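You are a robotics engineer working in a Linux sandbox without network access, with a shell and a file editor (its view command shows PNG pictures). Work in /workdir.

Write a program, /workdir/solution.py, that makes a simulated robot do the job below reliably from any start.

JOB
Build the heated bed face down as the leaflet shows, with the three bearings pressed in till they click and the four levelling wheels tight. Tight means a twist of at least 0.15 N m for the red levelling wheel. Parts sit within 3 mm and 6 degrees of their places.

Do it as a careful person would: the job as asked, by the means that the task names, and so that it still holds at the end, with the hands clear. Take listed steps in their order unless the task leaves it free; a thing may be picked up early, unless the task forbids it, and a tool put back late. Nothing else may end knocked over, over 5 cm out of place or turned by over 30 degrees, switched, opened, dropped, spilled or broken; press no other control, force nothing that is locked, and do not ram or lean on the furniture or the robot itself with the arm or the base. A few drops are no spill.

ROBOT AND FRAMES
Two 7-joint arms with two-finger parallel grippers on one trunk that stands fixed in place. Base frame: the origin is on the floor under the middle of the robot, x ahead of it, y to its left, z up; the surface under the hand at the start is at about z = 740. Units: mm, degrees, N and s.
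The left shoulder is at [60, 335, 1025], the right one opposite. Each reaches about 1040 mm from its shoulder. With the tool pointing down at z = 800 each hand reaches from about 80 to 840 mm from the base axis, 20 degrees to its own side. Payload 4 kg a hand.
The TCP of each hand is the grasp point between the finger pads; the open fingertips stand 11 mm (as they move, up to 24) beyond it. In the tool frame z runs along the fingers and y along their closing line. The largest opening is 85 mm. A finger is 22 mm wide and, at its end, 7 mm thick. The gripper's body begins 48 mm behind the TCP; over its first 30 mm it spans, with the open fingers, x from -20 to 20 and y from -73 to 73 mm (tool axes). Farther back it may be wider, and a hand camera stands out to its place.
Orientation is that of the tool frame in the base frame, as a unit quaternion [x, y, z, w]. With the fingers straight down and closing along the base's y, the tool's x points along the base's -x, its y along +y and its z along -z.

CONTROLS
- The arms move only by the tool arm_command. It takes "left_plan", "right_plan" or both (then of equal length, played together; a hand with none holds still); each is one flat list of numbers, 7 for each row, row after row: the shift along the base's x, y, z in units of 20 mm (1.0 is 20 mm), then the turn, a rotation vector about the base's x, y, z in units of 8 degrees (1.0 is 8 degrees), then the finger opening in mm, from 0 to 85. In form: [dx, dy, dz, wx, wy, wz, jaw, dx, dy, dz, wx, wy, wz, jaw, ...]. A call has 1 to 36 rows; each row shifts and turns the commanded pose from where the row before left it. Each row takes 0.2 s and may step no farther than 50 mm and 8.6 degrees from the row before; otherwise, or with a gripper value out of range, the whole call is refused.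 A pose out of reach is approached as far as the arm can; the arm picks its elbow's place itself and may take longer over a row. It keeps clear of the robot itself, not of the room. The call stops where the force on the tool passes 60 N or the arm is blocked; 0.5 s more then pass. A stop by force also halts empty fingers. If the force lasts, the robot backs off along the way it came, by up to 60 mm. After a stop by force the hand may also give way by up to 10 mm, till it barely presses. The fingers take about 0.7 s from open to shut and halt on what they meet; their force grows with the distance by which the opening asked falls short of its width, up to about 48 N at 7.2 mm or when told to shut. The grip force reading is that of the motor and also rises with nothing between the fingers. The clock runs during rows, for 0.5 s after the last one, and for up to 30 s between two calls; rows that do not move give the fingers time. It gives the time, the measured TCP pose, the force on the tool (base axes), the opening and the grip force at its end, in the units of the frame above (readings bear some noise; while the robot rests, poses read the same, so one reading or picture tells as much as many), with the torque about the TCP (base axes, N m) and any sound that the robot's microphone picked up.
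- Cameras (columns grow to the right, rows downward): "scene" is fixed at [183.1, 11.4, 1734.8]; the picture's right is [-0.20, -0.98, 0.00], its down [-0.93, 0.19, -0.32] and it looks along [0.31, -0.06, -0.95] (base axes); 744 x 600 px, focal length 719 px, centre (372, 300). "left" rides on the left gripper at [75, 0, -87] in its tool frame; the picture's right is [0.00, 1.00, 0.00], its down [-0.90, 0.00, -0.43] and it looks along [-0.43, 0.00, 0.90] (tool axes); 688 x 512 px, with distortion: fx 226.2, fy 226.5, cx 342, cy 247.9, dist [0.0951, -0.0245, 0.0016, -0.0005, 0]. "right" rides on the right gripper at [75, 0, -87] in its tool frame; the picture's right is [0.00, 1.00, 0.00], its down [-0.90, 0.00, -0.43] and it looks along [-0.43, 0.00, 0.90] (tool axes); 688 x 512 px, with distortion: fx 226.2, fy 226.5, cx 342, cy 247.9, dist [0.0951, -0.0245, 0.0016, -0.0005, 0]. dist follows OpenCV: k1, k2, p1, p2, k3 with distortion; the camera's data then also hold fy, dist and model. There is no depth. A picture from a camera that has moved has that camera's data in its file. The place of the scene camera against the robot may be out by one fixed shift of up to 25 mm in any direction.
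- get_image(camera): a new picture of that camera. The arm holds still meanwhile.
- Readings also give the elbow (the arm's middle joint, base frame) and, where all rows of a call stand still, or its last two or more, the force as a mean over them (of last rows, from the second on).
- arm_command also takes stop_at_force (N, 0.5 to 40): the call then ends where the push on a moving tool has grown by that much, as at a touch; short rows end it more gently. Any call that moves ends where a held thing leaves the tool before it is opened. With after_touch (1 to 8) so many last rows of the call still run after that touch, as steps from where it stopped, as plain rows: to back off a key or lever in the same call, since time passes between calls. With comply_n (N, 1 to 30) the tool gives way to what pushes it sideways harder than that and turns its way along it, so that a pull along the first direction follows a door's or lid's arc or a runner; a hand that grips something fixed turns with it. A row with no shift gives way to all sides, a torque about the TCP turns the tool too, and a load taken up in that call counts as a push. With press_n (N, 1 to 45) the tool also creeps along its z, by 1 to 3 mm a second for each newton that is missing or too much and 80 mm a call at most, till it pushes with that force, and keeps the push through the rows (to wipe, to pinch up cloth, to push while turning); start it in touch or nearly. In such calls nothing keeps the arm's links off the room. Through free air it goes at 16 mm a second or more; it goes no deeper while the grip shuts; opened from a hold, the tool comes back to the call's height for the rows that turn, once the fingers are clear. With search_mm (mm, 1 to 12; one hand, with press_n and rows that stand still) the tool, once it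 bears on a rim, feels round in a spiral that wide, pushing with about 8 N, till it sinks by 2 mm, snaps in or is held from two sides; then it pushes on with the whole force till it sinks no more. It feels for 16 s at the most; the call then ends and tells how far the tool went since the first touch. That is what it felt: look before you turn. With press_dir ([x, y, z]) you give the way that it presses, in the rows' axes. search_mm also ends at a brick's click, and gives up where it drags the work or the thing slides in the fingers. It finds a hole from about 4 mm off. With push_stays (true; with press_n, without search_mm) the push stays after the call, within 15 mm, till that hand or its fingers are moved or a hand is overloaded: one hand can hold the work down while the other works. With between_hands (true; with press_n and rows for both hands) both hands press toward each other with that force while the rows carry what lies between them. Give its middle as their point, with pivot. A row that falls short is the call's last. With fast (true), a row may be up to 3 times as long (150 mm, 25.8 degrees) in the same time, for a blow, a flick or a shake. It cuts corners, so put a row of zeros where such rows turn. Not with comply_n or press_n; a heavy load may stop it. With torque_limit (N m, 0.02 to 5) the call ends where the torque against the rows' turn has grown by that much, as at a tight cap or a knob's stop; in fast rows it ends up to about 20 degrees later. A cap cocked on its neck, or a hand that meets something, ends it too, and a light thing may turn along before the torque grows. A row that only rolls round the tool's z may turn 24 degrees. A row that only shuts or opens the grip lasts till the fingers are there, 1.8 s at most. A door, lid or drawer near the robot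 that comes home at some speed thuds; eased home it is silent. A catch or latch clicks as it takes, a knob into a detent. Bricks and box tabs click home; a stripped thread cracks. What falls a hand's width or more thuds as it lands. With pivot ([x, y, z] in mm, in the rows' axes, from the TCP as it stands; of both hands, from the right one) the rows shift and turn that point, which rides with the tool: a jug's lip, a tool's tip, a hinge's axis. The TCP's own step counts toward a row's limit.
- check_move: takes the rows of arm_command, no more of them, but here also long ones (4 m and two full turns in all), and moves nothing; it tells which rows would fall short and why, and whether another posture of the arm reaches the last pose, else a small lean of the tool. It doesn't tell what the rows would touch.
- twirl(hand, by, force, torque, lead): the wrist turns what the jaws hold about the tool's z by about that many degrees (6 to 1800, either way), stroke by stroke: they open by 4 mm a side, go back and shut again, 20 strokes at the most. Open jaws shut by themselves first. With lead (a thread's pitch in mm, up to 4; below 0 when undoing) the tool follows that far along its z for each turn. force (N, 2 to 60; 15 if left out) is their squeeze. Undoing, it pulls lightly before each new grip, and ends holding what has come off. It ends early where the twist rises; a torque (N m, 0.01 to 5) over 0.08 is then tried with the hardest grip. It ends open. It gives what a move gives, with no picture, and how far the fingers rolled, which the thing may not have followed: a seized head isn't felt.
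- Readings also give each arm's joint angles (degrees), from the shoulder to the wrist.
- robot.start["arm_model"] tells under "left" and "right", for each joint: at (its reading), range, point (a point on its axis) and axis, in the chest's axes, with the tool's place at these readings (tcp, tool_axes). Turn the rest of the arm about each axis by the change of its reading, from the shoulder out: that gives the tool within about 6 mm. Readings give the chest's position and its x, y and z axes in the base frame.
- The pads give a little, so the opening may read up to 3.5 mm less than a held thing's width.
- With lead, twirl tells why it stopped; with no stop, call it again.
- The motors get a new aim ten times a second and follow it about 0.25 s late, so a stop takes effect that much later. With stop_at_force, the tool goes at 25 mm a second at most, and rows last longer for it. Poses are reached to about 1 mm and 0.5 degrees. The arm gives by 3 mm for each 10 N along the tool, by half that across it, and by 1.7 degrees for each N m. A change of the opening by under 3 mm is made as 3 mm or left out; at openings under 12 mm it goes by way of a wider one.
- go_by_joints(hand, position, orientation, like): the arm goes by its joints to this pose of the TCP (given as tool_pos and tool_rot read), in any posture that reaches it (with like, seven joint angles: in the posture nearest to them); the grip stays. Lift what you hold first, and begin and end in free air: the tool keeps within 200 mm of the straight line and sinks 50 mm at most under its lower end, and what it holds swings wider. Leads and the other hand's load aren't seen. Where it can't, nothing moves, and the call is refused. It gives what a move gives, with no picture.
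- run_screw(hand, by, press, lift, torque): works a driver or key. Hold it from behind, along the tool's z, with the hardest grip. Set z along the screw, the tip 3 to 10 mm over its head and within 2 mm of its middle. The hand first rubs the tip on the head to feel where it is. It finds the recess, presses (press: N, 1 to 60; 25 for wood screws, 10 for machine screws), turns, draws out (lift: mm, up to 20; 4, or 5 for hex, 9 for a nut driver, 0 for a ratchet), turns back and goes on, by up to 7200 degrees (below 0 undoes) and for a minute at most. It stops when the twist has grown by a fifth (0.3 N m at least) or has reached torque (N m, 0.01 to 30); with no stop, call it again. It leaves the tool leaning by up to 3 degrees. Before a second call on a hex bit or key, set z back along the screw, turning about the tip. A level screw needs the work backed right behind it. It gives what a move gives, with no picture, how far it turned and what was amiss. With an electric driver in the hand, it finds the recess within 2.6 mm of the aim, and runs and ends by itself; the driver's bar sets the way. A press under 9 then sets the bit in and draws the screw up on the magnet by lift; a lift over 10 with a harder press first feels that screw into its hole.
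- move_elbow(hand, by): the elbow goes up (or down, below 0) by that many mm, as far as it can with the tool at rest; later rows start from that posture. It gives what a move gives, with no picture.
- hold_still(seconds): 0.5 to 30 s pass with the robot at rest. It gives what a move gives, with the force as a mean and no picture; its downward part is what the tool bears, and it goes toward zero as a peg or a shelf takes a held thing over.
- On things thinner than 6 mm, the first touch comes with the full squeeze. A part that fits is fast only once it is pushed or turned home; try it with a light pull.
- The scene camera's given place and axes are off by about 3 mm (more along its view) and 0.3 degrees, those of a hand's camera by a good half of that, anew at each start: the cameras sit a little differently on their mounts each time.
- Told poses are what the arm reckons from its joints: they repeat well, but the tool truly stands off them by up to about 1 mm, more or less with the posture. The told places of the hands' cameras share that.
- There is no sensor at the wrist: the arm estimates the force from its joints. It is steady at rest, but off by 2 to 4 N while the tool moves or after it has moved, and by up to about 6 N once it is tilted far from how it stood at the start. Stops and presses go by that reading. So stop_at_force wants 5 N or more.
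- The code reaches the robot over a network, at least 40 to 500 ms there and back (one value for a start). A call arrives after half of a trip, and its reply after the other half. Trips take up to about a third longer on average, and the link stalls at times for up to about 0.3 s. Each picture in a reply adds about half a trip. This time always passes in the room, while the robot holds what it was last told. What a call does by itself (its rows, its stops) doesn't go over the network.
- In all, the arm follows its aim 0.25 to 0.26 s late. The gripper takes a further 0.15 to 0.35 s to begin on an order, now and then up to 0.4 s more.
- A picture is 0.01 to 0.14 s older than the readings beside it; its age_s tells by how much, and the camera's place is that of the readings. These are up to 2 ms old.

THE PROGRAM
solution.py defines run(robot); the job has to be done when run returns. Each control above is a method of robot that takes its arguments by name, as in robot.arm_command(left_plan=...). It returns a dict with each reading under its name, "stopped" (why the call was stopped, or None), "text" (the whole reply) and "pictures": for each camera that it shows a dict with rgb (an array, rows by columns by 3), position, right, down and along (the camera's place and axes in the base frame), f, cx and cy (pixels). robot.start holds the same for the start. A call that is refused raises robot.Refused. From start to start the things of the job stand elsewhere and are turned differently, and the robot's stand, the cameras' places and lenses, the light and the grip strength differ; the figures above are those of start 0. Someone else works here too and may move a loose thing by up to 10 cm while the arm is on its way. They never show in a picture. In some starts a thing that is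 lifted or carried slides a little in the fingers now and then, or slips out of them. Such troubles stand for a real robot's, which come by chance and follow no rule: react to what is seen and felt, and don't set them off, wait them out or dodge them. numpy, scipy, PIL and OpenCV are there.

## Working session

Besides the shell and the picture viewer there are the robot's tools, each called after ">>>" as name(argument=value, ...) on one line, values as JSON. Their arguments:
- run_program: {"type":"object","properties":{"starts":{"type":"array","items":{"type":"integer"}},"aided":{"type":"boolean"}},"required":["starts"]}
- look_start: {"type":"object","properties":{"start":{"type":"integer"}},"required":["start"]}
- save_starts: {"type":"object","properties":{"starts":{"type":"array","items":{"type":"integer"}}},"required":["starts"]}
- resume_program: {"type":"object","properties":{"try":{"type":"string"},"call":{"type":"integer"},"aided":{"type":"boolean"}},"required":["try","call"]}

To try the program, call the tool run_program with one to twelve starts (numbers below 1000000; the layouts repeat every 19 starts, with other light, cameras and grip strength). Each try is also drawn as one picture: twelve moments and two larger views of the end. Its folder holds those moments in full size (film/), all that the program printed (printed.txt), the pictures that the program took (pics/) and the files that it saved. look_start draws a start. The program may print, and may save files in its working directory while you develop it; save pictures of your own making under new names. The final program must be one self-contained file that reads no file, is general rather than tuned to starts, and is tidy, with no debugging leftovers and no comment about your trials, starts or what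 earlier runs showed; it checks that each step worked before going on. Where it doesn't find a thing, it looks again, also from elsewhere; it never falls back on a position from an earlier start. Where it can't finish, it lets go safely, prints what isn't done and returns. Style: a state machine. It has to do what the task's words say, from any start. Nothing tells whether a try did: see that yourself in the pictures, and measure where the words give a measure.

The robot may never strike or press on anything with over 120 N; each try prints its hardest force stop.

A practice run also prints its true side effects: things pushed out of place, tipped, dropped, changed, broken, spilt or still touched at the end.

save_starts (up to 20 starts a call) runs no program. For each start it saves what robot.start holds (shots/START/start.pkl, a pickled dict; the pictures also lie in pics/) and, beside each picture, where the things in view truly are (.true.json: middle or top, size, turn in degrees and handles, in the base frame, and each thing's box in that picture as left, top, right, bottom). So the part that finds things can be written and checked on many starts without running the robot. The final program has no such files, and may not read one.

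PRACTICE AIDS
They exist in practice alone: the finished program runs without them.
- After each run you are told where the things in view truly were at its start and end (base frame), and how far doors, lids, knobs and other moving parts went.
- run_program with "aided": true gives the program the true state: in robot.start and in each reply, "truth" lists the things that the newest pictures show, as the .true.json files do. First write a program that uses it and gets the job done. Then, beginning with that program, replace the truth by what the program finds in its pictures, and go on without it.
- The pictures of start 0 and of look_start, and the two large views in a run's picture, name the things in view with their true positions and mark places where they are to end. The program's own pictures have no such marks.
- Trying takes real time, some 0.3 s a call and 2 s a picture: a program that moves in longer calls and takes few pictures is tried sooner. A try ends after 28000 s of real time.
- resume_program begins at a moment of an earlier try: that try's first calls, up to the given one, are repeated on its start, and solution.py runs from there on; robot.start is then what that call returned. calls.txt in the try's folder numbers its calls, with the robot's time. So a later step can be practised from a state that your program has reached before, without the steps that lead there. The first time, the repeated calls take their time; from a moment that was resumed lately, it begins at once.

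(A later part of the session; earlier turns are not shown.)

```bash
cd /workdir/dev && cat p6_plan.py p8_job.py
```

```text
# ---------------------------------------------------------------- choosing grasps and places

RIGHTING_LEANS = (-20.0, 55.0)


class Grasp:
    """A way to take a part: the tool's yaw against the part's, a lean about the fingers' closing line, a slide
    along the part, and a skew that the closing fingers take out by turning the part."""

    def __init__(self, shape, yaw, lean=0.0, along=0.0, skew=0.0):
        self.shape, self.yaw, self.lean, self.along, self.skew = shape, yaw, lean, along, skew
        self.opening = 85.0 if skew else shape.grip.opening
        self.awkwardness = abs(lean - RIGHTING_LEANS[0] * shape.tipped) / 8 + abs(along) / 15 + abs(skew) / 6

    def stance(self, arm, pose):
        yaw = (pose.yaw if self.shape.period else 0.0) + self.yaw
        lean = turn(self.lean * heading(yaw + self.skew + 90))
        tip = spin(pose.yaw) @ self.shape.grip.tip + self.along * heading(yaw)
        tip[2] = max(tip[2], 2 + 11 * abs(np.sin(np.radians(self.lean))))
        tool = Pose(tip + lean @ UP * finger_reach(self.shape.grip.width), lean @ spin(yaw + self.skew) @ TOOL_DOWN)
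        return arm.stance_for(Pose(pose.p, turn(pose.lean)) * tool)


def all_grasps(shape, leaning):
    if shape.tipped:
        return [Grasp(shape, yaw, lean, -4.0) for yaw in shape.grip.turns for lean in (0, -10, -20, -30)]
    leans = (0, 10, -10, 17, -17, 24, -24, 30, -30, 36, -36) if leaning else (0,)
    slides = (0, 15, -15, 30, -30) if leaning and shape is PAD else (0,)
    skews = (0, 15, -15, 28, -28, 40, -40) if leaning and shape is PAD else (0,)
    return [Grasp(shape, *way) for way in itertools.product(shape.grip.turns, leans, slides, skews)]


def stance_cost(bench, relief, arm, stance, opening):
    """How ill a stance suits: near other things, off the mat, or at the end of the arm's reach."""
    if not arm.can_take(stance):
        return np.inf
    points = stance.pose(gripper_points(round(opening)))
    clearance = relief.clearance(points)
    return (6 * ramp(clearance, 4, 0) + ramp(clearance, 14, 0) + bench.off_mat[cell_index(points)].max() / 50
            + 6 * ramp(points[:, 2].min() - BENCH, 0, -3) + 1.5 * ramp(arm.spare_reach(stance.p, stance.lean), 35, 5))


def ranked_grasps(bench, arm, thing, leaning=False):
    """The grasps by which this arm can take the thing, with their costs, the best first."""
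    relief = bench.relief(without=thing)
    ranked = []
    for grasp in all_grasps(thing.shape, leaning):
        stance = grasp.stance(arm, thing.pose)
        cost = stance_cost(bench, relief, arm, stance, grasp.opening) + grasp.awkwardness
        behind = thing.shape is BRACKET and grasp.yaw < 0
        ranked.append((cost + abs(stance.yaw - arm.aim.yaw) / 600 + 1.5 * behind, grasp))
    return sorted((entry for entry in ranked if entry[0] < np.inf), key=lambda entry: entry[0])


def landing(arm, held, target, angle):
    """The stance that brings a held part to the target, turned by the angle about its own upright axis."""
    return arm.stance_for(target * Pose([0, 0, 0], spin(angle)) * held.inverse())


def best_landing(bench, relief, arm, shape, held, seat):
    """The cost and angle of the best landing on a seat; the camera should see as much of the plate as it can."""
    options = []
    for angle in shape.turns():
        stance = landing(arm, held, bench.plate.pose * seat.place, angle)
        cost = stance_cost(bench, relief, arm, stance, shape.grip.width + 8)
        options.append((cost + apart(stance.pose(CAMERA_AT), bench.plate.pose.p) / 60, angle))
    return min(options)


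def best_delivery(bench, arms, seats):
    """The cheapest way to take a loose part straight to one of the seats: (arm, thing, grasp, seat), or None."""
    relief, options = bench.relief(), []
    for arm in arms:
        for thing in bench.loose():
            fitting = [seat for seat in seats if seat.shape is thing.shape]
            for cost, grasp in ranked_grasps(bench, arm, thing)[:2 if thing.shape.period else 1] if fitting else []:
                held = grasp.stance(arm, thing.pose).pose.inverse() * thing.pose
                for seat in fitting:
                    shared = all(other.spare_reach(bench.plate.pose(seat.place.p)) > 10 for other in arms)
                    total = cost + best_landing(bench, relief, arm, thing.shape, held, seat)[0] + arm.parked + 2 * shared
                    options.append((total, (arm, thing, grasp, seat)))
    cost, delivery = min(options, key=lambda option: option[0], default=(np.inf, None))
    return delivery if cost < np.inf else None


def setting_down(thing, yaw):
    """The tool's pose that sets its load down on the hub: level, or swung upright if it had tipped over."""
    R = spin(yaw) @ thing.place.R.T
    if thing.shape.tipped:
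        R = turn(RIGHTING_LEANS[1] * heading(yaw + 90)) @ spin(yaw) @ TOOL_DOWN
    load = thing.place(np.vstack(thing.shape.bodies)) @ R.T
    return Pose(HUB - at_height(load.mean(0), load[:, 2].min()), R)


def free_spot(bench, arms, arm, keep_free):
    """The stance at which the arm can set its load down on free mat, in reach of a hand that can fit it."""
    thing, relief, opening = arm.load, bench.relief(), round(arm.load.shape.grip.opening)
    taken = footprints([body for other in bench.things + [bench.plate] if other is not thing for body in other.bodies()])
    room = distance_from(taken | footprints(keep_free) | ~bench.mat)
    seats = [bench.plate.pose(seat.place.p) for seat in bench.open_seats(SEATS) if seat.shape is thing.shape.upright]
    served = {other: sum(other.spare_reach(seat) > 10 for seat in seats) / max(len(seats), 1) for other in arms}
    spots = HUB + list(itertools.product(np.arange(-200, 201, 10.0), np.arange(-300, 301, 10.0), [0.0]))
    spots = np.array([spot for spot in spots if arm.spare_reach(spot) > 25])
    unhandy = [4 * (1 - max(served[other] for other in arms if other.spare_reach(spot) > 25)) + apart(spot, thing.pose.p) / 150
               for spot in spots]
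    outward, (row, column), options = unit((spots - arm.shoulder) * [1, 1, 0]), cell_index(HUB), []
    for yaw in range(0, 360, 15):
        tool = setting_down(thing, yaw)
        solids = [tool(thing.place(body)) for body in thing.shape.bodies] + [tool(solid) for solid in gripper_solids(opening)]
        shadow = footprints([solid for solid in solids if solid[:, 2].min() < BENCH + 15])
        margins = cv2.erode(room, shadow[row - 55:row + 56, column - 55:column + 56].astype(np.uint8))[cell_index(spots)]
        # The wrist takes the steep lean of a righting only sideways.
        costs = unhandy + 4 * ramp(margins, 22, 2) + 12 * (margins < 2) + thing.shape.tipped * 20 * ramp(abs(outward @ heading(yaw)), 0.2, 0.6)
        for k in np.argsort(costs)[:12]:
            stance = arm.stance_for(tool.moved(spots[k] - HUB))
            options.append((costs[k] + stance_cost(bench, relief, arm, stance, opening) + abs(stance.yaw - arm.aim.yaw) / 200, stance))
    cost, stance = min(options, key=lambda option: option[0])
    dbg('  spot cost', cost)
    if cost == np.inf:
        raise Setback("there is no free spot on the mat")
    return stance


def in_the_way(bench, goal):
    """The loose things that the plate would meet on its way to the goal, or lie too close to there."""
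    sweep = np.vstack([plate_zone(pose, 7)[0] for pose in (bench.plate.pose, goal)])
    zones = [outline_of(zone) for zone in [sweep] + plate_zone(goal, 14)]
    outlines = {thing: outline_of(np.vstack(thing.bodies())) for thing in bench.loose() if thing.base is None}
    return [thing for thing, shape in outlines.items() if any(cv2.intersectConvexConvex(shape, zone)[0] > 1 for zone in zones)]


def holding_stance(arm, plate, out, swing, flip, lean):
    """Shut fingertips on the middle of the plate's edge that faces out, the hand leaning away from the plate."""
    away = plate.yaw + out + swing
    tilt = turn(lean * heading(away + 90))
    tip = plate((60.5 + abs(swing) / 10) * heading(out) + (PLATE_TOP + 7 * np.sin(np.radians(lean))) * UP)
    return arm.stance_for(Pose(tip + tilt @ UP * finger_reach(0), tilt @ spin(away + flip) @ TOOL_DOWN))


def best_holding(bench, relief, arms, plate, seat, current=None):
    """The cost and the way (hand and stance) of holding the plate while the other hand turns this seat's wheel."""
    wheel, options = plate(seat.place.p), []
    for (holder, worker), *way in itertools.product((arms, arms[::-1]), (0, 90, 180, 270), (0, 25, -25), (90, -90), (30, 22)):
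        out, swing, _, lean = way
        if worker.spare_reach(wheel) > 5 and heading(out) @ seat.place.p < 0:
            stance = holding_stance(holder, plate, *way)
            one = np.linspace(stance.pose([0, 0, -WRIST_BACK]), holder.shoulder, 30)[:, :2]
            gap = np.linalg.norm(one[:, None] - np.linspace(wheel, worker.shoulder, 30)[:, :2], axis=2).min()
            cost = (stance_cost(bench, relief, holder, stance, 0) + 8 * ramp(gap, 260, 120) + ramp(worker.spare_reach(wheel), 25, 5)
                    + 0.3 * (lean < 30) + abs(swing) / 60)
            options.append((cost - ((holder, *way) == current), (holder, *way)))
    return min(options, key=lambda option: option[0], default=(np.inf, None))


def workplace(bench, arms):
    """Where the plate is best worked on: all its seats in reach, and few parts to be moved or handed over."""
    plate, options = bench.plate.pose, []
    takers = {thing: [arm for arm in arms if arm.spare_reach(thing.pose.p) > 10]
              or [max(arms, key=lambda arm: arm.spare_reach(thing.pose.p))] for thing in bench.loose() if thing.shape is not TRAY}
    spots = [plate.p] + [HUB + offset for offset in itertools.product(np.arange(-70, 101, 10.0), np.arange(-120, 141, 10.0), [0.0])]
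    for spot in spots:
        goal = Pose(spot, plate.R)
        spare = {seat: {arm: arm.spare_reach(goal(seat.place(seat.shape.grip.tip))) for arm in arms} for seat in SEATS}
        if min(max(reach.values()) for reach in spare.values()) < 25:
            continue
        cost = apart(spot, plate.p) / 200 + 0.5 * (spot is not spots[0])
        for thing, hands in takers.items():
            strain = np.mean([ramp(max(spare[seat][arm] for arm in hands), 30, 12) for seat in SEATS if seat.shape is thing.shape])
            cost += strain * {BEARING: 4, CARRIAGE: 4}.get(thing.shape, 1)
        cost += sum({TRAY: 50, CARRIAGE: 4}.get(thing.shape, 1) for thing in in_the_way(bench, goal))
        options.append((cost, goal))
    relief, least, best = Relief([body for tray in bench.loose(TRAY) for body in tray.bodies()]), np.inf, plate
    for cost, goal in sorted(options, key=lambda option: option[0])[:60]:
        if cost < least:
            cost += max(best_holding(bench, relief, arms, goal, seat)[0] for seat in WHEEL_SEATS)
            least, best = (cost, goal) if cost < least else (least, best)
    return best


# ---------------------------------------------------------------- the job

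SURVEY = [[(500, 210, 985, 0), (670, 210, 985, 0)], [(440, 120, 950, 40), (600, 60, 930, 90), (690, 160, 920, 10)]]
MOST_SETBACKS = 12
MOST_STEPS = 150
CALIBRATION = [(25, 70, 45, 0), (95, 35, -45, 0), (165, 85, 0, 45), (235, 70, -45, 0), (305, 35, 45, 15)]


class Builder:
    """The state machine. Each state does one piece of work, checks it, and gives the state that comes next."""

    def __init__(self, robot):
        self.robot = robot
        self.bench = Bench()
        self.hands = Hands(robot, self.bench)
        self.arms = self.hands.arms
        self.tight = set()
        self.step, self.setbacks = None, 0

    def run(self):
        state = self.start
        state = resumed(self, state)  # dbg(
        for _ in range(MOST_STEPS):
            if state not in (self.empty_hands, self.recover, self.look_again, self.retrieve):
                self.step = state
            checkpoint(self, state)  # dbg(
            try:
                state = state()
            except Moved as moved:
                dbg('MOVED', moved)
                state = self.empty_hands
            except (Setback, self.robot.Refused) as trouble:
                print("Setback:", trouble)
                dbg('SETBACK', trouble)
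                self.setbacks += 1
                state = self.recover
            if state is None or self.setbacks > MOST_SETBACKS:
                break
        self.withdraw()

    def start(self):
        for arm in self.arms:
            self.hands.go(arm, self.hands.parking(arm))
            arm.parked = True
        return self.survey

    def look_round(self):
        """Takes stock of the bench; gives the names of the things that are not seen standing there."""
        views = []
        for tour in SURVEY:
            for arm in self.arms:
                for x, y, z, yaw in tour:
                    self.hands.travel(arm, Stance([x, y * arm.side, z], yaw * arm.side), jaw=85)
                    views.append(arm.look())
            missing = self.bench.take_stock(views)
            dbg('STOCK', missing, [(t.shape.name, t.pose.p[:2].round().tolist()) for t in self.bench.loose()])
            if not missing:
                break
        return missing

    def survey(self):
        missing = self.look_round()
        if missing:
            raise Setback("not found: " + ", ".join(missing))
        return self.make_room

    def make_room(self):
        """Draws the plate to where the hands can work on it, after clearing its way."""
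        goal = workplace(self.bench, self.arms)
        blocking = [thing for thing in in_the_way(self.bench, goal) if thing.shape.grip]
        dbg('ROOM', self.bench.plate.pose.p, goal.p, [t.shape.name for t in blocking])
        if blocking:
            sweep = np.vstack([plate_zone(pose, 8)[0] for pose in (self.bench.plate.pose, goal)])
            self.hands.set_aside(blocking[0], [sweep] + plate_zone(goal, 10))
        elif apart(goal.p, self.bench.plate.pose.p) > 8:
            self.hands.drag_plate(goal)
        else:
            return self.lay_pads if self.bench.fitted else self.calibrate_cameras
        return self.make_room

    def calibrate_cameras(self):
        for arm in sorted(self.arms, key=lambda arm: arm.parked):
            centre, views = self.bench.plate.pose.p, []
            for roll, ahead, aside, higher in CALIBRATION:
                yaw = bearing_of(centre - arm.shoulder) + arm.side * roll
                p = at_height(centre + heading(yaw) * ahead + heading(yaw + 90) * aside, CRUISE + higher)
                p = p + unit(at_height(arm.shoulder - p, 0)) * max(0.0, 20 - arm.spare_reach(p))
                self.hands.travel(arm, inward(Stance(p, yaw), arm), jaw=85)
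                views.append(arm.look())
                self.hands.see_plate(arm, views[-1])
            mount, pose, support = calibrate(views, self.bench.plate.pose)
            dbg('MOUNT', arm.name, mount, pose.p, pose.yaw, support)
            if support < 0.7 or np.abs(mount[:3]).max() > 7:
                raise Setback("the pictures of the plate do not agree")
            arm.mount, self.bench.plate.place = mount, pose
        return self.lay_pads

    def fit_one(self, seats, then):
        """Fits one more part to these seats, or first brings it within reach; goes on when all are filled."""
        seats = self.bench.open_seats(seats)
        if not seats:
            return then
        delivery = best_delivery(self.bench, self.arms, seats)
        if delivery:
            arm, thing, grasp, seat = delivery
            self.hands.pick(arm, thing, grasp)
            self.hands.fit_part(arm, seat)
        elif all(arm.spare_reach(self.bench.plate.pose(seats[0].place.p)) < 15 for arm in self.arms):
            return self.make_room
        else:
            thing = min(self.bench.loose(seats[0].shape), key=lambda thing: apart(thing.pose.p, HUB))
            self.hands.set_aside(thing, plate_zone(self.bench.plate.pose, 10))
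        return self.step

    def lay_pads(self):
        return self.fit_one(PAD_SEATS, then=self.hang_bracket)

    def hang_bracket(self):
        return self.fit_one([BRACKET_SEAT], then=self.stack_spacers)

    def stack_spacers(self):
        return self.fit_one(SPACER_SEATS, then=self.lower_carriage)

    def lower_carriage(self):
        return self.fit_one([CARRIAGE_SEAT], then=self.press_bearings)

    def press_bearings(self):
        return self.fit_one(BEARING_SEATS, then=self.start_wheels)

    def start_wheels(self):
        return self.fit_one(WHEEL_SEATS, then=self.clamp_bracket)

    def pin_plate(self, seats):
        """Has one hand hold the plate; gives the other hand and the one of these seats that it is to work on."""
        relief = Relief([body for thing in self.bench.loose() for body in thing.bodies()])
        options = [(*best_holding(self.bench, relief, self.arms, self.bench.plate.pose, seat, self.hands.holding), seat) for seat in seats]
        cost, way, seat = min(options, key=lambda option: option[0])
        dbg('  holding cost', cost)
        if cost == np.inf:
            raise Setback("the hands cannot both reach the plate")
        if way != self.hands.holding:
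            self.hands.hold_plate(*way)
        return self.hands.other(self.hands.holder), seat

    def clamp_bracket(self):
        """The bracket swings freely until its wheel is tight, so that wheel comes first, and a look at the bracket."""
        arm, seat = self.pin_plate(WHEEL_SEATS[:1])
        if seat not in self.tight:
            self.hands.tighten_wheel(arm, seat)
            self.tight.add(seat)
        if abs(self.hands.bracket_skew(arm)) < 3.2:
            return self.tighten_wheels
        self.tight.remove(seat)
        self.hands.loosen_wheel(arm, seat)
        return self.square_bracket

    def square_bracket(self):
        tail = self.bench.fitted[BRACKET_SEAT].pose(BRACKET_TAIL)
        arm = max(self.arms, key=lambda arm: min(arm.spare_reach(tail), 30) - 20 * (arm is self.hands.holder))
        if arm is self.hands.holder:
            self.hands.let_plate_go()
        self.setbacks += 1
        for _ in range(3):
            if abs(self.hands.bracket_skew(arm)) < 2:
                break
            self.hands.swing_bracket(arm)
        return self.clamp_bracket

    def tighten_wheels(self):
        seats = [seat for seat in WHEEL_SEATS if seat not in self.tight]
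        if not seats:
            return None
        arm, seat = self.pin_plate(seats)
        self.hands.tighten_wheel(arm, seat)
        self.tight.add(seat)
        return self.tighten_wheels

    def empty_hands(self):
        for arm in self.arms:
            if arm.load:
                self.hands.put_down(arm, plate_zone(self.bench.plate.pose, 10))
        return self.retrieve

    def recover(self):
        self.hands.let_plate_go()
        self.empty_hands()
        return self.retrieve if self.bench.astray() else self.look_again

    def look_again(self):
        self.look_round()
        return self.retrieve

    def retrieve(self):
        """Finds a part that has fallen or was knocked, and stands it on free mat unless it lies well."""
        if not self.bench.astray():
            return self.step
        thing = self.bench.astray()[0]
        if not self.hands.locate(thing):
            self.setbacks += 1
            return self.look_again
        if self.hands.fell_home(thing):
            return self.retrieve
        handy = thing.shape is BEARING and any(cost < 4 for arm in self.arms for cost, _ in ranked_grasps(self.bench, arm, thing))
        if handy or self.bench.lies_well(thing):
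            thing.astray = False
        else:
            self.hands.set_aside(thing, plate_zone(self.bench.plate.pose, 10))
        return self.retrieve

    def withdraw(self):
        """Lets go of everything, takes the hands away and says what is not done."""
        steps = [self.hands.let_plate_go, self.empty_hands] + [functools.partial(self.hands.park, arm) for arm in self.arms]
        for step in steps:
            try:
                step()
            except (Moved, Setback, self.robot.Refused) as trouble:
                print("While withdrawing:", trouble)
        undone = [f"a {seat.shape.name} is not fitted" for seat in self.bench.open_seats(SEATS)]
        undone += ["a wheel is not tight" for seat in WHEEL_SEATS if seat not in self.tight]
        print("Not done: " + "; ".join(undone) if undone else "The heated bed is built.")


def run(robot):
    robot = Log(robot)  # dbg(
    Builder(robot).run()
```

```bash
cd /workdir/dev && sed -n 1,260p p7_hands.py
```

```text
# ---------------------------------------------------------------- what the hands can do

SQUEEZE = 8.0
WHEEL_OPENING = 50.0
WHEEL_TWIST = 0.36
STROKE = 319.0
BRACKET_TAIL = np.array([0.0, 37.0, 9.0])
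PROBES = [np.zeros(3)] * 2 + [radius * heading(angle) for radius, first, step in ((0.8, 0, 60), (1.6, 0, 45))
                              for angle in sorted(np.arange(first, 360, step), key=lambda a: a % 180)]
BEARING_PROBES = [aside * heading(0) for aside in (0, 2.2, -2.2, 0, 4.4, -4.4, 1.1, -1.1)]


class Moved(Exception):
    """A thing is not where it was planned for; the step has to be planned anew."""


def inward(stance, arm):
    """The nearest stance over the middle of the mat, where the hand can turn without meeting anything tall."""
    offset = at_height(stance.p - HUB, 0)
    p = stance.p - offset * max(0.0, 1 - HUB_RADIUS / max(np.linalg.norm(offset), 1.0))
    return Stance(p, np.clip(stance.yaw, *arm.yaw_range(p)), stance.lean)


class Hands:
    """The two arms and the moves that they make on the bench."""

    def __init__(self, robot, bench):
        self.robot, self.bench = robot, bench
        self.arms = [Arm(robot, "left"), Arm(robot, "right")]
        self.holder = self.holding = None

    def other(self, arm):
        return self.arms[arm is self.arms[0]]

    # ---- getting about

    def move(self, arm, *goals, **options):
        """Like Arm.move, but a load that has left the fingers is a setback."""
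        arrived = arm.move(*goals, **options)
        if arm.load and (arm.width < arm.jaw + 2.5 or "left the tool" in str(arm.reply["stopped"])):
            self.give_up(arm, arm.load, "slipped out of the fingers")
        return arrived

    def give_up(self, arm, thing, why):
        """Opens the fingers on a thing that has to be looked for again."""
        arm.load = None
        thing.lose()
        arm.grip(max(arm.jaw, arm.width + 12))
        raise Setback(f"the {thing.shape.name} {why}")

    def go(self, arm, *goals, **options):
        if not self.move(arm, *goals, **options):
            raise Setback(f"the {arm.name} arm was stopped on its way")

    def rise(self, arm, jaw=None):
        """Lifts to travelling height. After a push the arm's aim lies under the tool, which takes a second lift."""
        top = arm.aim.at(max(arm.aim.p[2], CRUISE))
        if not self.move(arm, top, step=20, jaw=jaw):
            self.go(arm, top, step=20)

    def travel(self, arm, goal, jaw=None):
        """Lifts clear of everything, crosses by the middle of the mat and comes down to the goal."""
        if self.other(arm) is not self.holder:
            self.park(self.other(arm))
        arm.parked = False
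        self.cross(arm, goal, jaw)

    def cross(self, arm, goal, jaw=None):
        if arm.aim.p[2] < CRUISE - 3:
            self.rise(arm)
        start, above = arm.aim, goal.at(max(goal.p[2], CRUISE))
        path = [above]
        if apart(start.p, goal.p) > 130 or abs(start.yaw - goal.yaw) > 25:
            path = [inward(start, arm), inward(above, arm), above]
        self.go(arm, *path, jaw=jaw)
        if goal.p[2] < above.p[2]:
            self.go(arm, goal, step=15)

    def parking(self, arm):
        return Stance([400.0, 420.0 * arm.side, 1060.0], 30.0 * arm.side)

    def park(self, arm):
        if not arm.parked:
            self.cross(arm, self.parking(arm))
            arm.parked = True

    def steer(self, arm, goal):
        """Brings the tool over the goal as closely as the arm can."""
        self.go(arm, goal, step=10)
        for _ in range(3):
            miss = at_height(arm.measured.p - goal.p, 0)
            if np.linalg.norm(miss) < 0.35:
                break
            self.go(arm, arm.aim.shifted(-miss))

    def lookout(self, arm, stance):
        """Above the stance, with the camera as nearly over that place as the arm and the room allow."""
        for shift in (50, 25):
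            above = stance.at(CRUISE).shifted(heading(stance.yaw) * shift)
            if not stance.lean.round().any() and arm.can_take(above) and self.bench.off_mat[cell_index(above.p)] < 10:
                return above
        return stance.at(CRUISE)

    # ---- looking

    def see_plate(self, arm, view):
        """The plate's pose as this hand sees it; if it is not found, the hand looks again from higher up."""
        for height in (0, 60, 130):
            if height:
                self.go(arm, inward(arm.aim.at(CRUISE + height), arm))
                view = arm.look()
            hidden = view.hidden
            if self.holder and self.holder is not arm:
                hidden = hidden | view.cover([self.holder.pose(solid) for solid in gripper_solids(0.0)], 4)
            pose = self.bench.see_plate(view, hidden)
            if pose:
                return pose
        raise Setback("the plate is not to be seen")

    def find(self, arm, thing):
        """Looks at a loose thing from where the hand is, and from higher up if it is not there."""
        subject, before = thing.base or thing, thing.pose
        for height in (0, 110):
            if height:
                self.go(arm, inward(arm.aim.at(CRUISE + height), arm))
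            view = arm.look()
            self.bench.observe(view)
            if subject.seen_in is view:
                dbg('  found', thing.shape.name, thing.pose.p, 'shift', thing.pose.p - before.p, 'yaw %.1f' % thing.pose.yaw)
                if height or apart(thing.pose.p, before.p) > 12 or abs(wrap(thing.pose.yaw - before.yaw)) > 10:
                    raise Moved(thing.shape.name)
                return
        if subject is thing:
            thing.lose()
        raise Setback(f"the {subject.shape.name} is not where it was")

    def over_mat(self, arm, stance):
        """The stance, drawn toward the hub as far as the arm's reach and the mat's edge ask."""
        for part in np.linspace(0, 1, 16):
            nearer = stance.shifted(part * at_height(HUB - stance.p, 0))
            if arm.can_take(nearer) and self.bench.off_mat[cell_index(nearer.p)] < 10:
                break
        return nearer

    def look_from_all_sides(self, site, height):
        tours = []
        for arm in self.arms:
            for yaw in np.linspace(*arm.yaw_range(site), 14)[1:-1]:
                wished = [Stance(at_height(site + ahead * heading(yaw) + aside * heading(yaw + 90), CRUISE + height), yaw)
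                          for ahead, aside in np.array([(-60, 70), (-60, -70), (55, -60), (55, 60)]) * (1 + height / 250) + (60, 0)]
                tour = [self.over_mat(arm, stance) for stance in wished]
                cost = sum(apart(a.p, b.p) for a, b in zip(wished, tour)) + abs(yaw - arm.aim.yaw) / 4 + 60 * arm.parked
                tours.append((cost if all(map(arm.can_take, tour)) else np.inf, arm, tour))
        _, arm, tour = min(tours, key=lambda option: option[0])
        self.travel(arm, tour[0], jaw=85)
        views = [arm.look()]
        for stance in tour[1:]:
            self.go(arm, stance)
            views.append(arm.look())
        return views

    def locate(self, thing):
        """Looks for a thing that is astray, first from high up and then closely; tells whether it was found."""
        shape = thing.shape.upright
        site = thing.pose.p + 120 * (thing.searches > 1) * heading(137 * thing.searches)
        for height, radius in ((110, 200), (0, 28)):
            views = self.look_from_all_sides(site, height)
            for view in views[:2] if apart(site, self.bench.plate.pose.p) < 150 else []:
                self.bench.see_plate(view)
            finds = self.bench.silhouettes(views, shape).finds(site, radius, self.bench.homes(shape))
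            finds = [(merit * thing.odds(pose.p), rest, pose) for merit, rest, pose in finds if merit > (0.15 if height else 0.2)]
            dbg('LOCATE', thing.shape.name, height, site, 'match %.2f' % max([f[0] for f in finds], default=0), [(t['centre'], t['yaw'], t['tilt']) for t in self.robot.truth or [] if thing.shape.name in t['name']])
            if not finds:
                thing.searches += 1
                thing.missed_at += [site] * (height == 0)
                return False
            _, rest, pose = max(finds, key=lambda find: find[0])
            site = rest.middle(pose)
        if np.linalg.norm(pose.lean) < 8:
            pose = Pose(site - spin(pose.yaw) @ (rest.low + rest.high) / 2, spin(pose.yaw))
            pose = pose.levelled(BENCH if site[2] - rest.height / 2 < BENCH + 2 else pose.p[2])
        thing.shape, thing.searches = rest, 0
        thing.rest_on(None, pose)
        return True

    def see_load(self, arm, view, freedom):
        """The load's place in the tool's frame, as fitted to the picture."""
        sighting = fit(view, arm.load.shape, view.tool * arm.load.place, freedom, (4, 3, 2, 1.5), frame=view.tool.R)
        return view.tool.inverse() * sighting.pose, sighting.support

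    # ---- taking and leaving

    def pick(self, arm, thing, grasp, exactly=True):
        shape = thing.shape
        dbg('PICK', shape.name, arm.name, thing.pose.p, 'grasp', grasp.yaw, grasp.lean, grasp.along, grasp.skew)
        self.travel(arm, self.lookout(arm, grasp.stance(arm, thing.pose)), jaw=grasp.opening)
        if not thing.astray and (shape is not BEARING or thing.base):
            self.find(arm, thing)
        stance = grasp.stance(arm, thing.pose)
        self.go(arm, stance.at(max(stance.p[2] + 30, BENCH + 68)), step=25)
        self.move(arm, stance, step=5, stop_at_force=10)
        if arm.measured.p[2] - stance.p[2] > (max(2.5, shape.height - shape.grip.tip[2] - 6) if thing.astray else 2.5):
            self.give_up(arm, thing, "cannot be reached round")
        width = arm.grip(shape.grip.width - SQUEEZE)
        if not shape.grip.width - 4.5 < width < (80 if grasp.skew else shape.grip.width + 2.5):
            thing.missed_at.append(thing.pose.p)
            self.give_up(arm, thing, "is not between the fingers")
        arm.load, thing.missed_at = thing, []
        thing.rest_on(arm, thing.pose)
        if shape is BEARING:
            thing.place.p[1] = 0.0
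        elif exactly:
            self.see_grip(arm, arm.look())
        self.rise(arm)

    def see_grip(self, arm, view):
        """Closing fingers centre and straighten a part; along them, the look from above still has a say."""
        thing = arm.load
        seen, support = self.see_load(arm, view, (1.5, 2, 0.01, 0.01, 0.01, 3 if thing.shape.period else 0.01))
        dbg('  grip w', arm.width, 'held', thing.place.p, seen.p, 'turn', turn_vector(seen.R @ thing.place.R.T), 'sup %.2f' % support)
        if abs(seen.p[0] - thing.place.p[0]) > 3.0 or support < 0.4:
            self.give_up(arm, thing, "does not sit well in the fingers")
        arm.as_gripped = seen
        thing.place = Pose([0.3 * thing.place.p[0] + 0.7 * seen.p[0], seen.p[1], thing.place.p[2]], seen.R)

    def release(self, arm, base, pose, by=8.0):
        thing, arm.load = arm.load, None
        arm.grip(max(arm.width, thing.shape.grip.width) + by)
        thing.rest_on(base, pose)
        return thing

    def put_down(self, arm, keep_free):
        """Sets the load down on free mat. One that had tipped over rocks upright when it is let go; a bearing may roll."""
        stance = free_spot(self.bench, self.arms, arm, keep_free)
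        dbg('PUT DOWN', arm.load.shape.name, stance.p, stance.yaw, stance.lean)
        self.travel(arm, stance.shifted(24 * UP))
        if self.move(arm, stance.shifted(8 * UP), step=5, stop_at_force=8):
            self.move(arm, stance.shifted(-3 * UP), step=2, stop_at_force=6)
        dbg('  down', arm.measured.p - stance.p, arm.reply[arm.name + '_joint angles'])
        thing = self.release(arm, None, arm.load.pose.levelled(BENCH), by=12)
        thing.astray = False
        if thing.shape.tipped or thing.shape is BEARING:
            thing.lose()
        self.rise(arm)

    def set_aside(self, thing, keep_free):
        """Carries a thing that is in the way, or out of upright reach, to a better spot."""
        options = [(cost + 0.5 * arm.parked, arm, grasp) for arm in self.arms
                   for cost, grasp in ranked_grasps(self.bench, arm, thing, leaning=True)[:1]]
        if not options:
            raise Setback(f"no hand reaches the {thing.shape.name}")
        _, arm, grasp = min(options, key=lambda option: option[0])
        self.pick(arm, thing, grasp, exactly=False)
        self.put_down(arm, keep_free)

    def drag_plate(self, goal):
        """Pinches one of the plate's screws and slides the plate over the mat."""
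        plate, options = self.bench.plate, []
```

```bash
cd /workdir/dev && sed -n 260,520p p7_hands.py; cat x_log.py x_sab.py x_sab2.py
```

```text
        plate, options = self.bench.plate, []
        relief = Relief([body for thing in self.bench.loose() for body in thing.bodies()])
        height = 28 if self.bench.fitted else 9
        bare = [screw for screw, seat in zip(SCREWS, WHEEL_SEATS) if seat not in self.bench.fitted]
        for arm, screw, yaw in itertools.product(self.arms, bare, range(0, 360, 30)):
            ends = [arm.stance_for(Pose(pose(screw) + (height + finger_reach(5)) * UP, spin(yaw) @ TOOL_DOWN)) for pose in (plate.pose, goal)]
            cost = sum(stance_cost(self.bench, relief, arm, stance, 26) for stance in ends) + abs(ends[0].yaw - ends[1].yaw)
            ahead = np.dot(unit(plate.pose(screw) - plate.pose.p), unit(goal.p - plate.pose.p))
            options.append((cost - ahead + 0.5 * arm.parked + apart(ends[0].pose(CAMERA_AT), plate.pose.p) / 100, arm, screw, ends[0]))
        cost, arm, screw, stance = min(options, key=lambda option: option[0])
        if cost == np.inf:
            raise Setback("no hand reaches a screw of the plate")
        dbg('DRAG', arm.name, screw, stance.p, stance.yaw, 'to', goal.p)
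        self.travel(arm, stance.at(CRUISE), jaw=26)
        pose = self.see_plate(arm, arm.look())
        if apart(pose(screw), stance.p) > 12:
            raise Moved(PLATE.name)
        stance = Stance(at_height(pose(screw), stance.p[2]), stance.yaw)
        self.go(arm, stance.at(CRUISE))
        self.go(arm, stance, step=5, stop_at_force=10)
        arm.grip(0)
        self.move(arm, Stance(at_height(goal(screw), stance.p[2]), stance.yaw), step=5, stop_at_force=12)
        plate.place = plate.place.moved(at_height(arm.measured.p - stance.p, 0))
        arm.grip(22)
        self.rise(arm)
        self.see_plate(arm, arm.look())

    # ---- fitting parts

    def follow_load(self, arm, view):
        """A load may slide down in the fingers; the picture tells by how much since it was gripped."""
        thing = arm.load
        believed, thing.place = thing.place, arm.as_gripped
        seen, support = self.see_load(arm, view, (0.05, 0.3, 3, 0.01, 0.01, 0.01))
        slide = (seen.p - arm.as_gripped.p) * UP * (support > 0.5 and seen.p[2] - arm.as_gripped.p[2] > 1.3)
        dbg('  slide', seen.p - arm.as_gripped.p, 'sup %.2f' % support, 'TAKEN' * bool(slide.any()))
        thing.place, arm.as_gripped = believed.moved(slide), arm.as_gripped.moved(slide)
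        if thing.shape is CARRIAGE:
            thing.place, _ = self.see_load(arm, view, (1, 1, 1, 1, 1, 1))

    def bring_in(self, arm, seat):
        """Lowers the load onto its seat, feeling round for the way in. A bearing rolls the last bit by itself."""
        thing, clicks = arm.load, arm.clicks
        cost, angle = best_landing(self.bench, self.bench.relief(), arm, thing.shape, thing.place, seat)
        if cost == np.inf:
            raise Moved(PLATE.name)
        goal = landing(arm, thing.place, self.bench.plate.pose * seat.place, angle)
        hover = max(seat.rise + 5, 14)
        probes, enough = (BEARING_PROBES, 4.6) if thing.shape is BEARING else (PROBES, max(seat.rise - 6, 1.7))
        self.travel(arm, goal.shifted(hover * UP))
        for probe in probes:
            view = arm.look()
            if thing.shape is not BEARING:
                self.follow_load(arm, view)
            goal = landing(arm, thing.place, self.bench.see_seat(view, self.see_plate(arm, view), seat), angle)
            if np.linalg.norm(goal.p + hover * UP - arm.aim.p) > 6:
                if not arm.can_take(goal):
                    raise Moved(PLATE.name)
                self.travel(arm, goal.shifted(hover * UP))
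                continue
            self.steer(arm, goal.shifted(spin(goal.yaw) @ probe + (seat.rise + 1.5) * UP))
            miss = arm.measured.p - goal.p  # dbg(
            if self.move(arm, arm.aim.at(goal.p[2] + max(seat.rise - 4, 0)), step=1, stop_at_force=6) and seat.rise > 4:
                self.move(arm, arm.aim.at(goal.p[2]), step=3, stop_at_force=8)
            dbg('  probe', probe[:2], 'miss', miss[:2], (arm.measured.p - goal.p)[:2], 'left %.2f of %.1f' % (arm.measured.p[2] - goal.p[2], seat.rise), 'F', arm.force)
            if arm.measured.p[2] - goal.p[2] < enough or arm.clicks > clicks:
                return
            self.go(arm, arm.aim.at(goal.p[2] + hover), step=10)
        raise Setback(f"the {thing.shape.name} does not find its seat")

    def ease_off(self, arm):
        """After a push the arm's aim lies deep under the tool; one long lift takes that back."""
        arm.move(arm.aim.shifted(44 * UP))
        arm.aim = arm.measured

    def press_bearing(self, arm, seat):
        """Presses a bearing that lies in its holder; tells whether it clicked. The arm yields outward, so the push leans inward."""
        clicks, over = arm.clicks, self.bench.plate.pose * seat.place
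        stances = [arm.stance_for(Pose(over.p + (BEARING.height + finger_reach(0)) * UP, spin(over.yaw + yaw) @ TOOL_DOWN))
                   for yaw in BEARING.grip.turns]
        stance = min(stances, key=lambda stance: abs(stance.yaw - arm.aim.yaw))
        self.travel(arm, stance.shifted(8 * UP), jaw=0)
        self.move(arm, stance.shifted(-2 * UP), step=2, stop_at_force=6)
        dbg('  tips touch', arm.measured.p - stance.p)
        way = unit(0.13 * unit(at_height(arm.shoulder - stance.p, 0)) - UP)
        for force in (36, 45):
            if arm.clicks == clicks:
                self.move(arm, arm.aim, rest=5, press_n=force, press_dir=way.tolist())
                dbg('  press', force, arm.measured.p - stance.p, arm.force)
        if arm.clicks == clicks:
            arm.move(arm.aim.shifted(-3 * UP), step=1, rest=3)
        self.ease_off(arm)
        self.rise(arm, jaw=40)
        return arm.clicks > clicks

    def inspect(self, arm):
        """A picture from over where the hand is, and the plate's pose in it."""
        self.rise(arm)
        self.go(arm, self.lookout(arm, arm.aim))
        view = arm.look()
        return view, self.see_plate(arm, view)

    def fit_part(self, arm, seat):
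        """Puts the load on its seat, lets go and checks that it sits there."""
        dbg('FIT', seat.shape.name, seat.place.p, arm.name)
        clicks = arm.clicks
        self.bring_in(arm, seat)
        self.bench.fitted[seat] = self.release(arm, self.bench.plate, self.bench.plate.pose * seat.place)
        view, plate = self.inspect(arm)
        if seat.shape is BEARING:
            done = arm.clicks > clicks or self.press_bearing(arm, seat)
            dbg('  clicked', done)
        else:
            done = sits(view, seat.shape, plate * seat.place)
        if not done:
            self.give_up(arm, self.bench.fitted.pop(seat), "does not sit in its place")

    def fell_home(self, thing):
        """Whether a thing that was astray lies on a seat of its own; if so, it counts as fitted. A pad may ride on a rib."""
        for seat in self.bench.open_seats([seat for seat in SEATS if seat.shape is not PAD]):
            offset = (self.bench.plate.pose * seat.place).inverse() * thing.pose
            skew = abs(wrap(offset.yaw, seat.shape.period)) if seat.shape.period else 0.0
            if seat.shape is thing.shape and np.all(np.abs(offset.p) < (1.8, 1.8, 3)) and skew < 5 and not thing.pose.lean.any():
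                arm = max(self.arms, key=lambda arm: min(arm.spare_reach(thing.pose.p), 30) - 10 * arm.parked)
                if seat.shape is not BEARING or self.press_bearing(arm, seat):
                    self.bench.fitted[seat], thing.astray = thing, False
                    thing.rest_on(self.bench.plate, self.bench.plate.pose * seat.place)
                    return True
        return False

    def bracket_skew(self, arm):
        """How far the bracket is turned about its screw, seen with the camera over its tail."""
        seat = self.bench.plate.pose * BRACKET_SEAT.place
        stance = arm.stance_for(Pose(at_height(seat.p, CRUISE), spin(seat.yaw - 90) @ TOOL_DOWN))
        low, high = arm.yaw_range(stance.p)
        self.travel(arm, Stance(stance.p, np.clip(stance.yaw, low + 8, high - 8)), jaw=70)
        view = arm.look()
        seat = self.see_plate(arm, view) * BRACKET_SEAT.place
        bracket = self.bench.fitted[BRACKET_SEAT]
        hidden = self.bench.masked(view, [thing for thing in self.bench.fitted.values() if thing is not bracket])
        skew = max(range(-30, 121, 3), key=lambda yaw: colour_match(view, BRACKET, seat.moved(by=yaw * UP), hidden)[0])
        sighting = fit(view, BRACKET, seat.moved(by=skew * UP), (0.5, 0.5, 0.3, 0.01, 0.01, 5), hidden=hidden)
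        dbg('  bracket', skew, wrap(sighting.pose.yaw - seat.yaw), (seat.inverse() * sighting.pose).p, sighting.support, sighting.count, sighting.spread[5], [t['yaw'] for t in self.robot.truth or [] if 'plate' in t['name'] or 'bracket' in t['name']])
        if sighting.support < 0.4:
            raise Setback("the cable bracket is not to be seen")
        bracket.place = BRACKET_SEAT.place.moved(by=wrap(sighting.pose.yaw - seat.yaw) * UP)
        return bracket.place.yaw

    def swing_bracket(self, arm):
        """Pinches the bracket's tail and swings it about its screw until it is square to the plate."""
        now, square = self.bench.fitted[BRACKET_SEAT].pose, self.bench.plate.pose * BRACKET_SEAT.place
        grips = [Pose(BRACKET_TAIL + finger_reach(20) * UP, spin(yaw) @ TOOL_DOWN) for yaw in BRACKET.grip.turns]
        paths = [[arm.stance_for(square.moved(by=skew * UP) * grip) for skew in np.linspace(wrap(now.yaw - square.yaw), 0, 6)] for grip in grips]
        paths = [path for path in paths if all(map(arm.can_take, path)) and abs(path[0].yaw - path[-1].yaw) < 180]
        if not paths:
            raise Setback("no hand reaches the cable bracket")
        path = min(paths, key=lambda path: abs(path[0].yaw - arm.aim.yaw))
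        self.travel(arm, path[0].shifted(36 * UP), jaw=32)
        self.go(arm, path[0], step=4, stop_at_force=8)
        arm.grip(15)
        self.move(arm, *path[1:], step=3, stop_at_force=10)
        arm.grip(30)
        self.rise(arm)

    # ---- tightening

    def hold_plate(self, arm, *way):
        """Pins the plate to the mat, so that it does not spin with a wheel."""
        self.let_plate_go()
        plate = self.bench.plate
        yaw = holding_stance(arm, plate.pose, *way).yaw
        self.travel(arm, self.lookout(arm, Stance(plate.pose.p, np.clip(yaw, *arm.yaw_range(plate.pose.p)))), jaw=60)
        self.see_plate(arm, arm.look())
        stance = holding_stance(arm, plate.pose, *way)
        if not arm.can_take(stance):
            raise Moved(PLATE.name)
        dbg('HOLD', arm.name, way, stance.p, stance.yaw)
        self.travel(arm, stance.shifted(12 * UP), jaw=0)
        self.move(arm, stance.shifted(-6 * UP), step=1.5, stop_at_force=6)
        dbg('  touch', arm.measured.p - stance.p)
        if abs(arm.measured.p[2] - stance.p[2]) > 4.5:
            raise Setback("the holding hand did not find the plate")
        self.holder, self.holding = arm, (arm, *way)
        self.move(arm, arm.aim, rest=4, press_n=11, press_dir=[0, 0, -1], push_stays=True)

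    def let_plate_go(self):
        if self.holder:
            arm = self.holder
            self.park(self.other(arm))
            self.holder = self.holding = None
            self.ease_off(arm)

    def grip_wheel(self, arm, jaw):
        if arm.grip(jaw) < WHEEL.grip.width - 3.5:
            arm.grip(WHEEL_OPENING)
            raise Setback("the fingers did not close on the wheel")

    def pull_tight(self, arm):
        """Turns the wheel on in small steps; gives the twist that falls away when the fingers let it go."""
        arm.roll(-8)
        idle = arm.twist
        self.grip_wheel(arm, WHEEL.grip.width - SQUEEZE)
        for _ in range(8):
            arm.roll(-5)
            dbg('    twist', round(arm.twist - idle, 2))
            if arm.twist - idle > WHEEL_TWIST:
                break
        loaded = arm.twist
        arm.grip(WHEEL_OPENING)
        dbg('  pulled', round(loaded - idle, 2), round(loaded - arm.twist, 2))
        return min(loaded - idle, loaded - arm.twist)

    def reach_round_wheel(self, arm, seat):
        """Brings the open fingers round a wheel, with the wrist wound back for a full stroke."""
        wheel = self.bench.fitted[seat]
        yaw = arm.yaw_range(wheel.pose.p)[1] - 8
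        self.travel(arm, self.lookout(arm, Stance(wheel.pose.p, yaw)), jaw=WHEEL_OPENING)
        view = arm.look()
        sighting = judged(view, WHEEL, wheel.pose, view.hidden)
        dbg('TURN', seat.place.p, arm.name, sighting.pose.p - wheel.pose.p, sighting.merit)
        if sighting.merit < 0.5 or apart(sighting.pose.p, wheel.pose.p) > 8:
            raise Setback("the wheel is not where it was")
        top = Stance(at_height(sighting.pose.p, BENCH + 33 + finger_reach(WHEEL.grip.width)), yaw)
        self.go(arm, top.at(CRUISE))
        self.steer(arm, top.shifted(14 * UP))
        self.go(arm, top, step=3, stop_at_force=8)
        return top

    def tighten_wheel(self, arm, seat):
        """Runs a wheel down its screw in long strokes of the wrist and pulls it tight."""
        top = self.reach_round_wheel(arm, seat)
        for _ in range(9):
            self.grip_wheel(arm, WHEEL.grip.width - 5)
            free = arm.roll(-STROKE, lead=1.5, torque_limit=0.3)
            dbg('  stroke', round(top.yaw - arm.measured.yaw), arm.force, arm.twist)
            arm.grip(WHEEL_OPENING)
            arm.roll(top.yaw - arm.aim.yaw)
            self.steer(arm, top)
            if not free and self.pull_tight(arm) > 0.78 * WHEEL_TWIST:
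                self.bench.fitted[seat].place = Pose(at_height(seat.place.p, WHEEL_SEATED))
                return
        raise Setback("the wheel does not come tight")

    def loosen_wheel(self, arm, seat):
        self.reach_round_wheel(arm, seat)
        arm.roll(-150)
        self.grip_wheel(arm, WHEEL.grip.width - SQUEEZE)
        arm.roll(150)
        arm.grip(WHEEL_OPENING)
        self.rise(arm)


import pickle as _pickle, copy as _copy, time as _time, traceback as _tb
_DBG = None
RESUME = None
def dbg(*a):
    global _DBG
    if _DBG is None: _DBG = open('dbg.txt', 'w')
    with np.printoptions(precision=2, suppress=True, linewidth=200):
        print(*a, file=_DBG, flush=True)
class Log:
    def __init__(s, robot):
        s.r = robot; s.start = robot.start; s.Refused = robot.Refused; s.f = open('log.pkl', 'wb'); s.n = 0; s.t = 0; s.truth=robot.start.get('truth'); s.dump('start', {}, robot.start)
    def dump(s, n, kw, d):
        _pickle.dump((n, kw, {k: v for k, v in d.items() if k != 'pictures' or n in ('start', 'get_image')}), s.f); s.f.flush()
    def __getattr__(s, n):
        def f(**kw):
            d = getattr(s.r, n)(**kw); s.n += 1; s.dump(n, kw, d); s.t = d.get('time', s.t)
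            if 'truth' in d: s.truth = d['truth']
            if n == 'get_image': dbg(f'  #{s.n} look', kw['camera'])
            elif n != 'check_move':
                std = ('time', 'chest', 'left_', 'right_', 'left joints', 'right joints')
                extra = [l for l in d['text'].split('\n') if not l.startswith(std)]
                opts = {k: v for k, v in kw.items() if 'plan' not in k and k != 'press_dir'}
                if extra or set(opts)-{'stop_at_force'}:
                    h = kw.get('hand') or ('left' if 'left_plan' in kw else 'right')
                    dbg(f'  #{s.n} t={s.t}', n, opts, h[0], d[h + '_tool_pos'], 'F', d[h + '_force'], 'T', d[h + '_ft_torque'], 'w', d[h + '_grip_width'], '|', ' / '.join(extra)[:260])
            return d
        return f
_SHAPES = None
def _state_of(b):
    shapes = [PLATE, PAD, BRACKET, LONG_SPACER, SHORT_SPACER, CARRIAGE, WHEEL, BEARING, TRAY]
    T = [b.bench.plate] + b.bench.things if b.bench.plate else []
    ref = lambda x: None if x is None else (x.name if isinstance(x, Arm) else T.index(x))
    return dict(things=[(shapes.index(t.shape.upright), t.place.p, t.place.R, ref(t.base)) for t in T], fitted={SEATS.index(k): ref(v) for k, v in b.bench.fitted.items()},
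                mat=np.packbits(b.bench.mat), tight=[SEATS.index(k) for k in b.tight],
                arms=[dict(mount=a.mount, gains=a.gains, bias=a.bias, looks=a.looks, jaw=a.jaw, parked=a.parked, aim=(a.aim.p, a.aim.yaw, a.aim.lean)) for a in b.arms])
_STATES = {}
def checkpoint(b, state):
    dbg(f'== {state.__name__} call {b.robot.n} t={b.robot.t}')
    _STATES[b.robot.n] = (state.__name__, _state_of(b)); _pickle.dump(_STATES, open('states.pkl', 'wb'))
    _pickle.dump(dict(mount={a.name: a.mount for a in b.arms}, gains={a.name: a.gains if a.gains is not None else np.ones(3) for a in b.arms}), open('state.pkl', 'wb'))
def resumed(b, state):
    if not RESUME: return state
    name, S = _pickle.load(open(f'/workdir/runs/{RESUME[0]}/states.pkl', 'rb'))[RESUME[1]]
    shapes = [PLATE, PAD, BRACKET, LONG_SPACER, SHORT_SPACER, CARRIAGE, WHEEL, BEARING, TRAY]
    T = [Thing(shapes[k], Pose(p, R)) for k, p, R, _ in S['things']]
    for t, (_, _, _, base) in zip(T, S['things']):
        t.base = None if base is None else (b.arms[base == 'right'] if isinstance(base, str) else T[base])
        if isinstance(t.base, Arm): t.base.load = t
    b.bench.plate, b.bench.things = T[0], T[1:]; b.bench.fitted = {SEATS[k]: T[v] for k, v in S['fitted'].items()}
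    b.bench.mat = np.unpackbits(S['mat'])[:CHART_SHAPE[0] * CHART_SHAPE[1]].reshape(CHART_SHAPE) > 0; b.bench.chart_mat([]); b.tight = {SEATS[k] for k in S['tight']}
    for a, d in zip(b.arms, S['arms']):
        d = dict(d); aim = d.pop('aim'); a.__dict__.update(d); a.read(b.robot.start); a.aim = Stance(*aim)
    b.step = getattr(b, RESUME[2]) if len(RESUME) > 2 else None
    return getattr(b, name)
def experiment(b):
    return None


MOST_SETBACKS = 40; MOST_STEPS = 300
SAB = dict(rng=None, armed=None, done=set(), modes=('rise', 'mid', 'mid', 'over', 'over'), share=1.0, only=None)
_pick0, _send0 = Hands.pick, Arm.send
def _pick(self, arm, thing, grasp, exactly=True):
    if SAB['rng'] is None: SAB['rng'] = np.random.default_rng(int(abs(self.robot.start['left_tool_pos'][0] * 1000 + self.robot.start['right_tool_pos'][1] * 10)))
    SAB['armed'] = None
    if exactly and thing not in SAB['done'] and (SAB['only'] is None or thing.shape in SAB['only']):
        SAB['done'].add(thing)
        if SAB['rng'].random() < SAB['share']: SAB['armed'] = str(SAB['rng'].choice(SAB['modes']))
    return _pick0(self, arm, thing, grasp, exactly)
def _send(self, rows, goal, **options):
    mode = SAB['armed']
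    if mode and self.load:
        d = np.sum([r[:3] for r in rows], 0) * 20; n = len(rows); k = None
        if mode == 'rise' and d[2] > 30: k = 0; rows = [np.r_[r[:3] * SAB['rng'].uniform(0.3, 1), r[3:]] for r in rows]
        if mode == 'mid' and np.hypot(*d[:2]) > 40: k = int(SAB['rng'].integers(0, n))
        if mode == 'over' and np.hypot(*d[:2]) > 40: k = max(n - int(SAB['rng'].integers(1, 4)), 0)
        if k is not None:
            SAB['armed'] = None; dbg('SABOTAGE', mode, self.load.shape.name, k, n)
            rows = [np.r_[r[:6], self.jaw + (24 if i >= k + (mode == 'rise') else 0)] for i, r in enumerate(rows[:k + 4])]
            _send0(self, rows + [np.r_[[0] * 6, self.jaw + 24]], goal); self.aim = self.measured
            reply = _send0(self, [[0] * 6 + [self.jaw]], self.aim); reply['stopped'] = 'the held thing left the tool'; return reply
    return _send0(self, rows, goal, **options)
Hands.pick, Arm.send = _pick, _send
MOST_SETBACKS = 16
SAB.update(modes=('rise', 'rise', 'mid', 'mid', 'over'), share=0.7, only=[SHORT_SPACER, BEARING, WHEEL])
```

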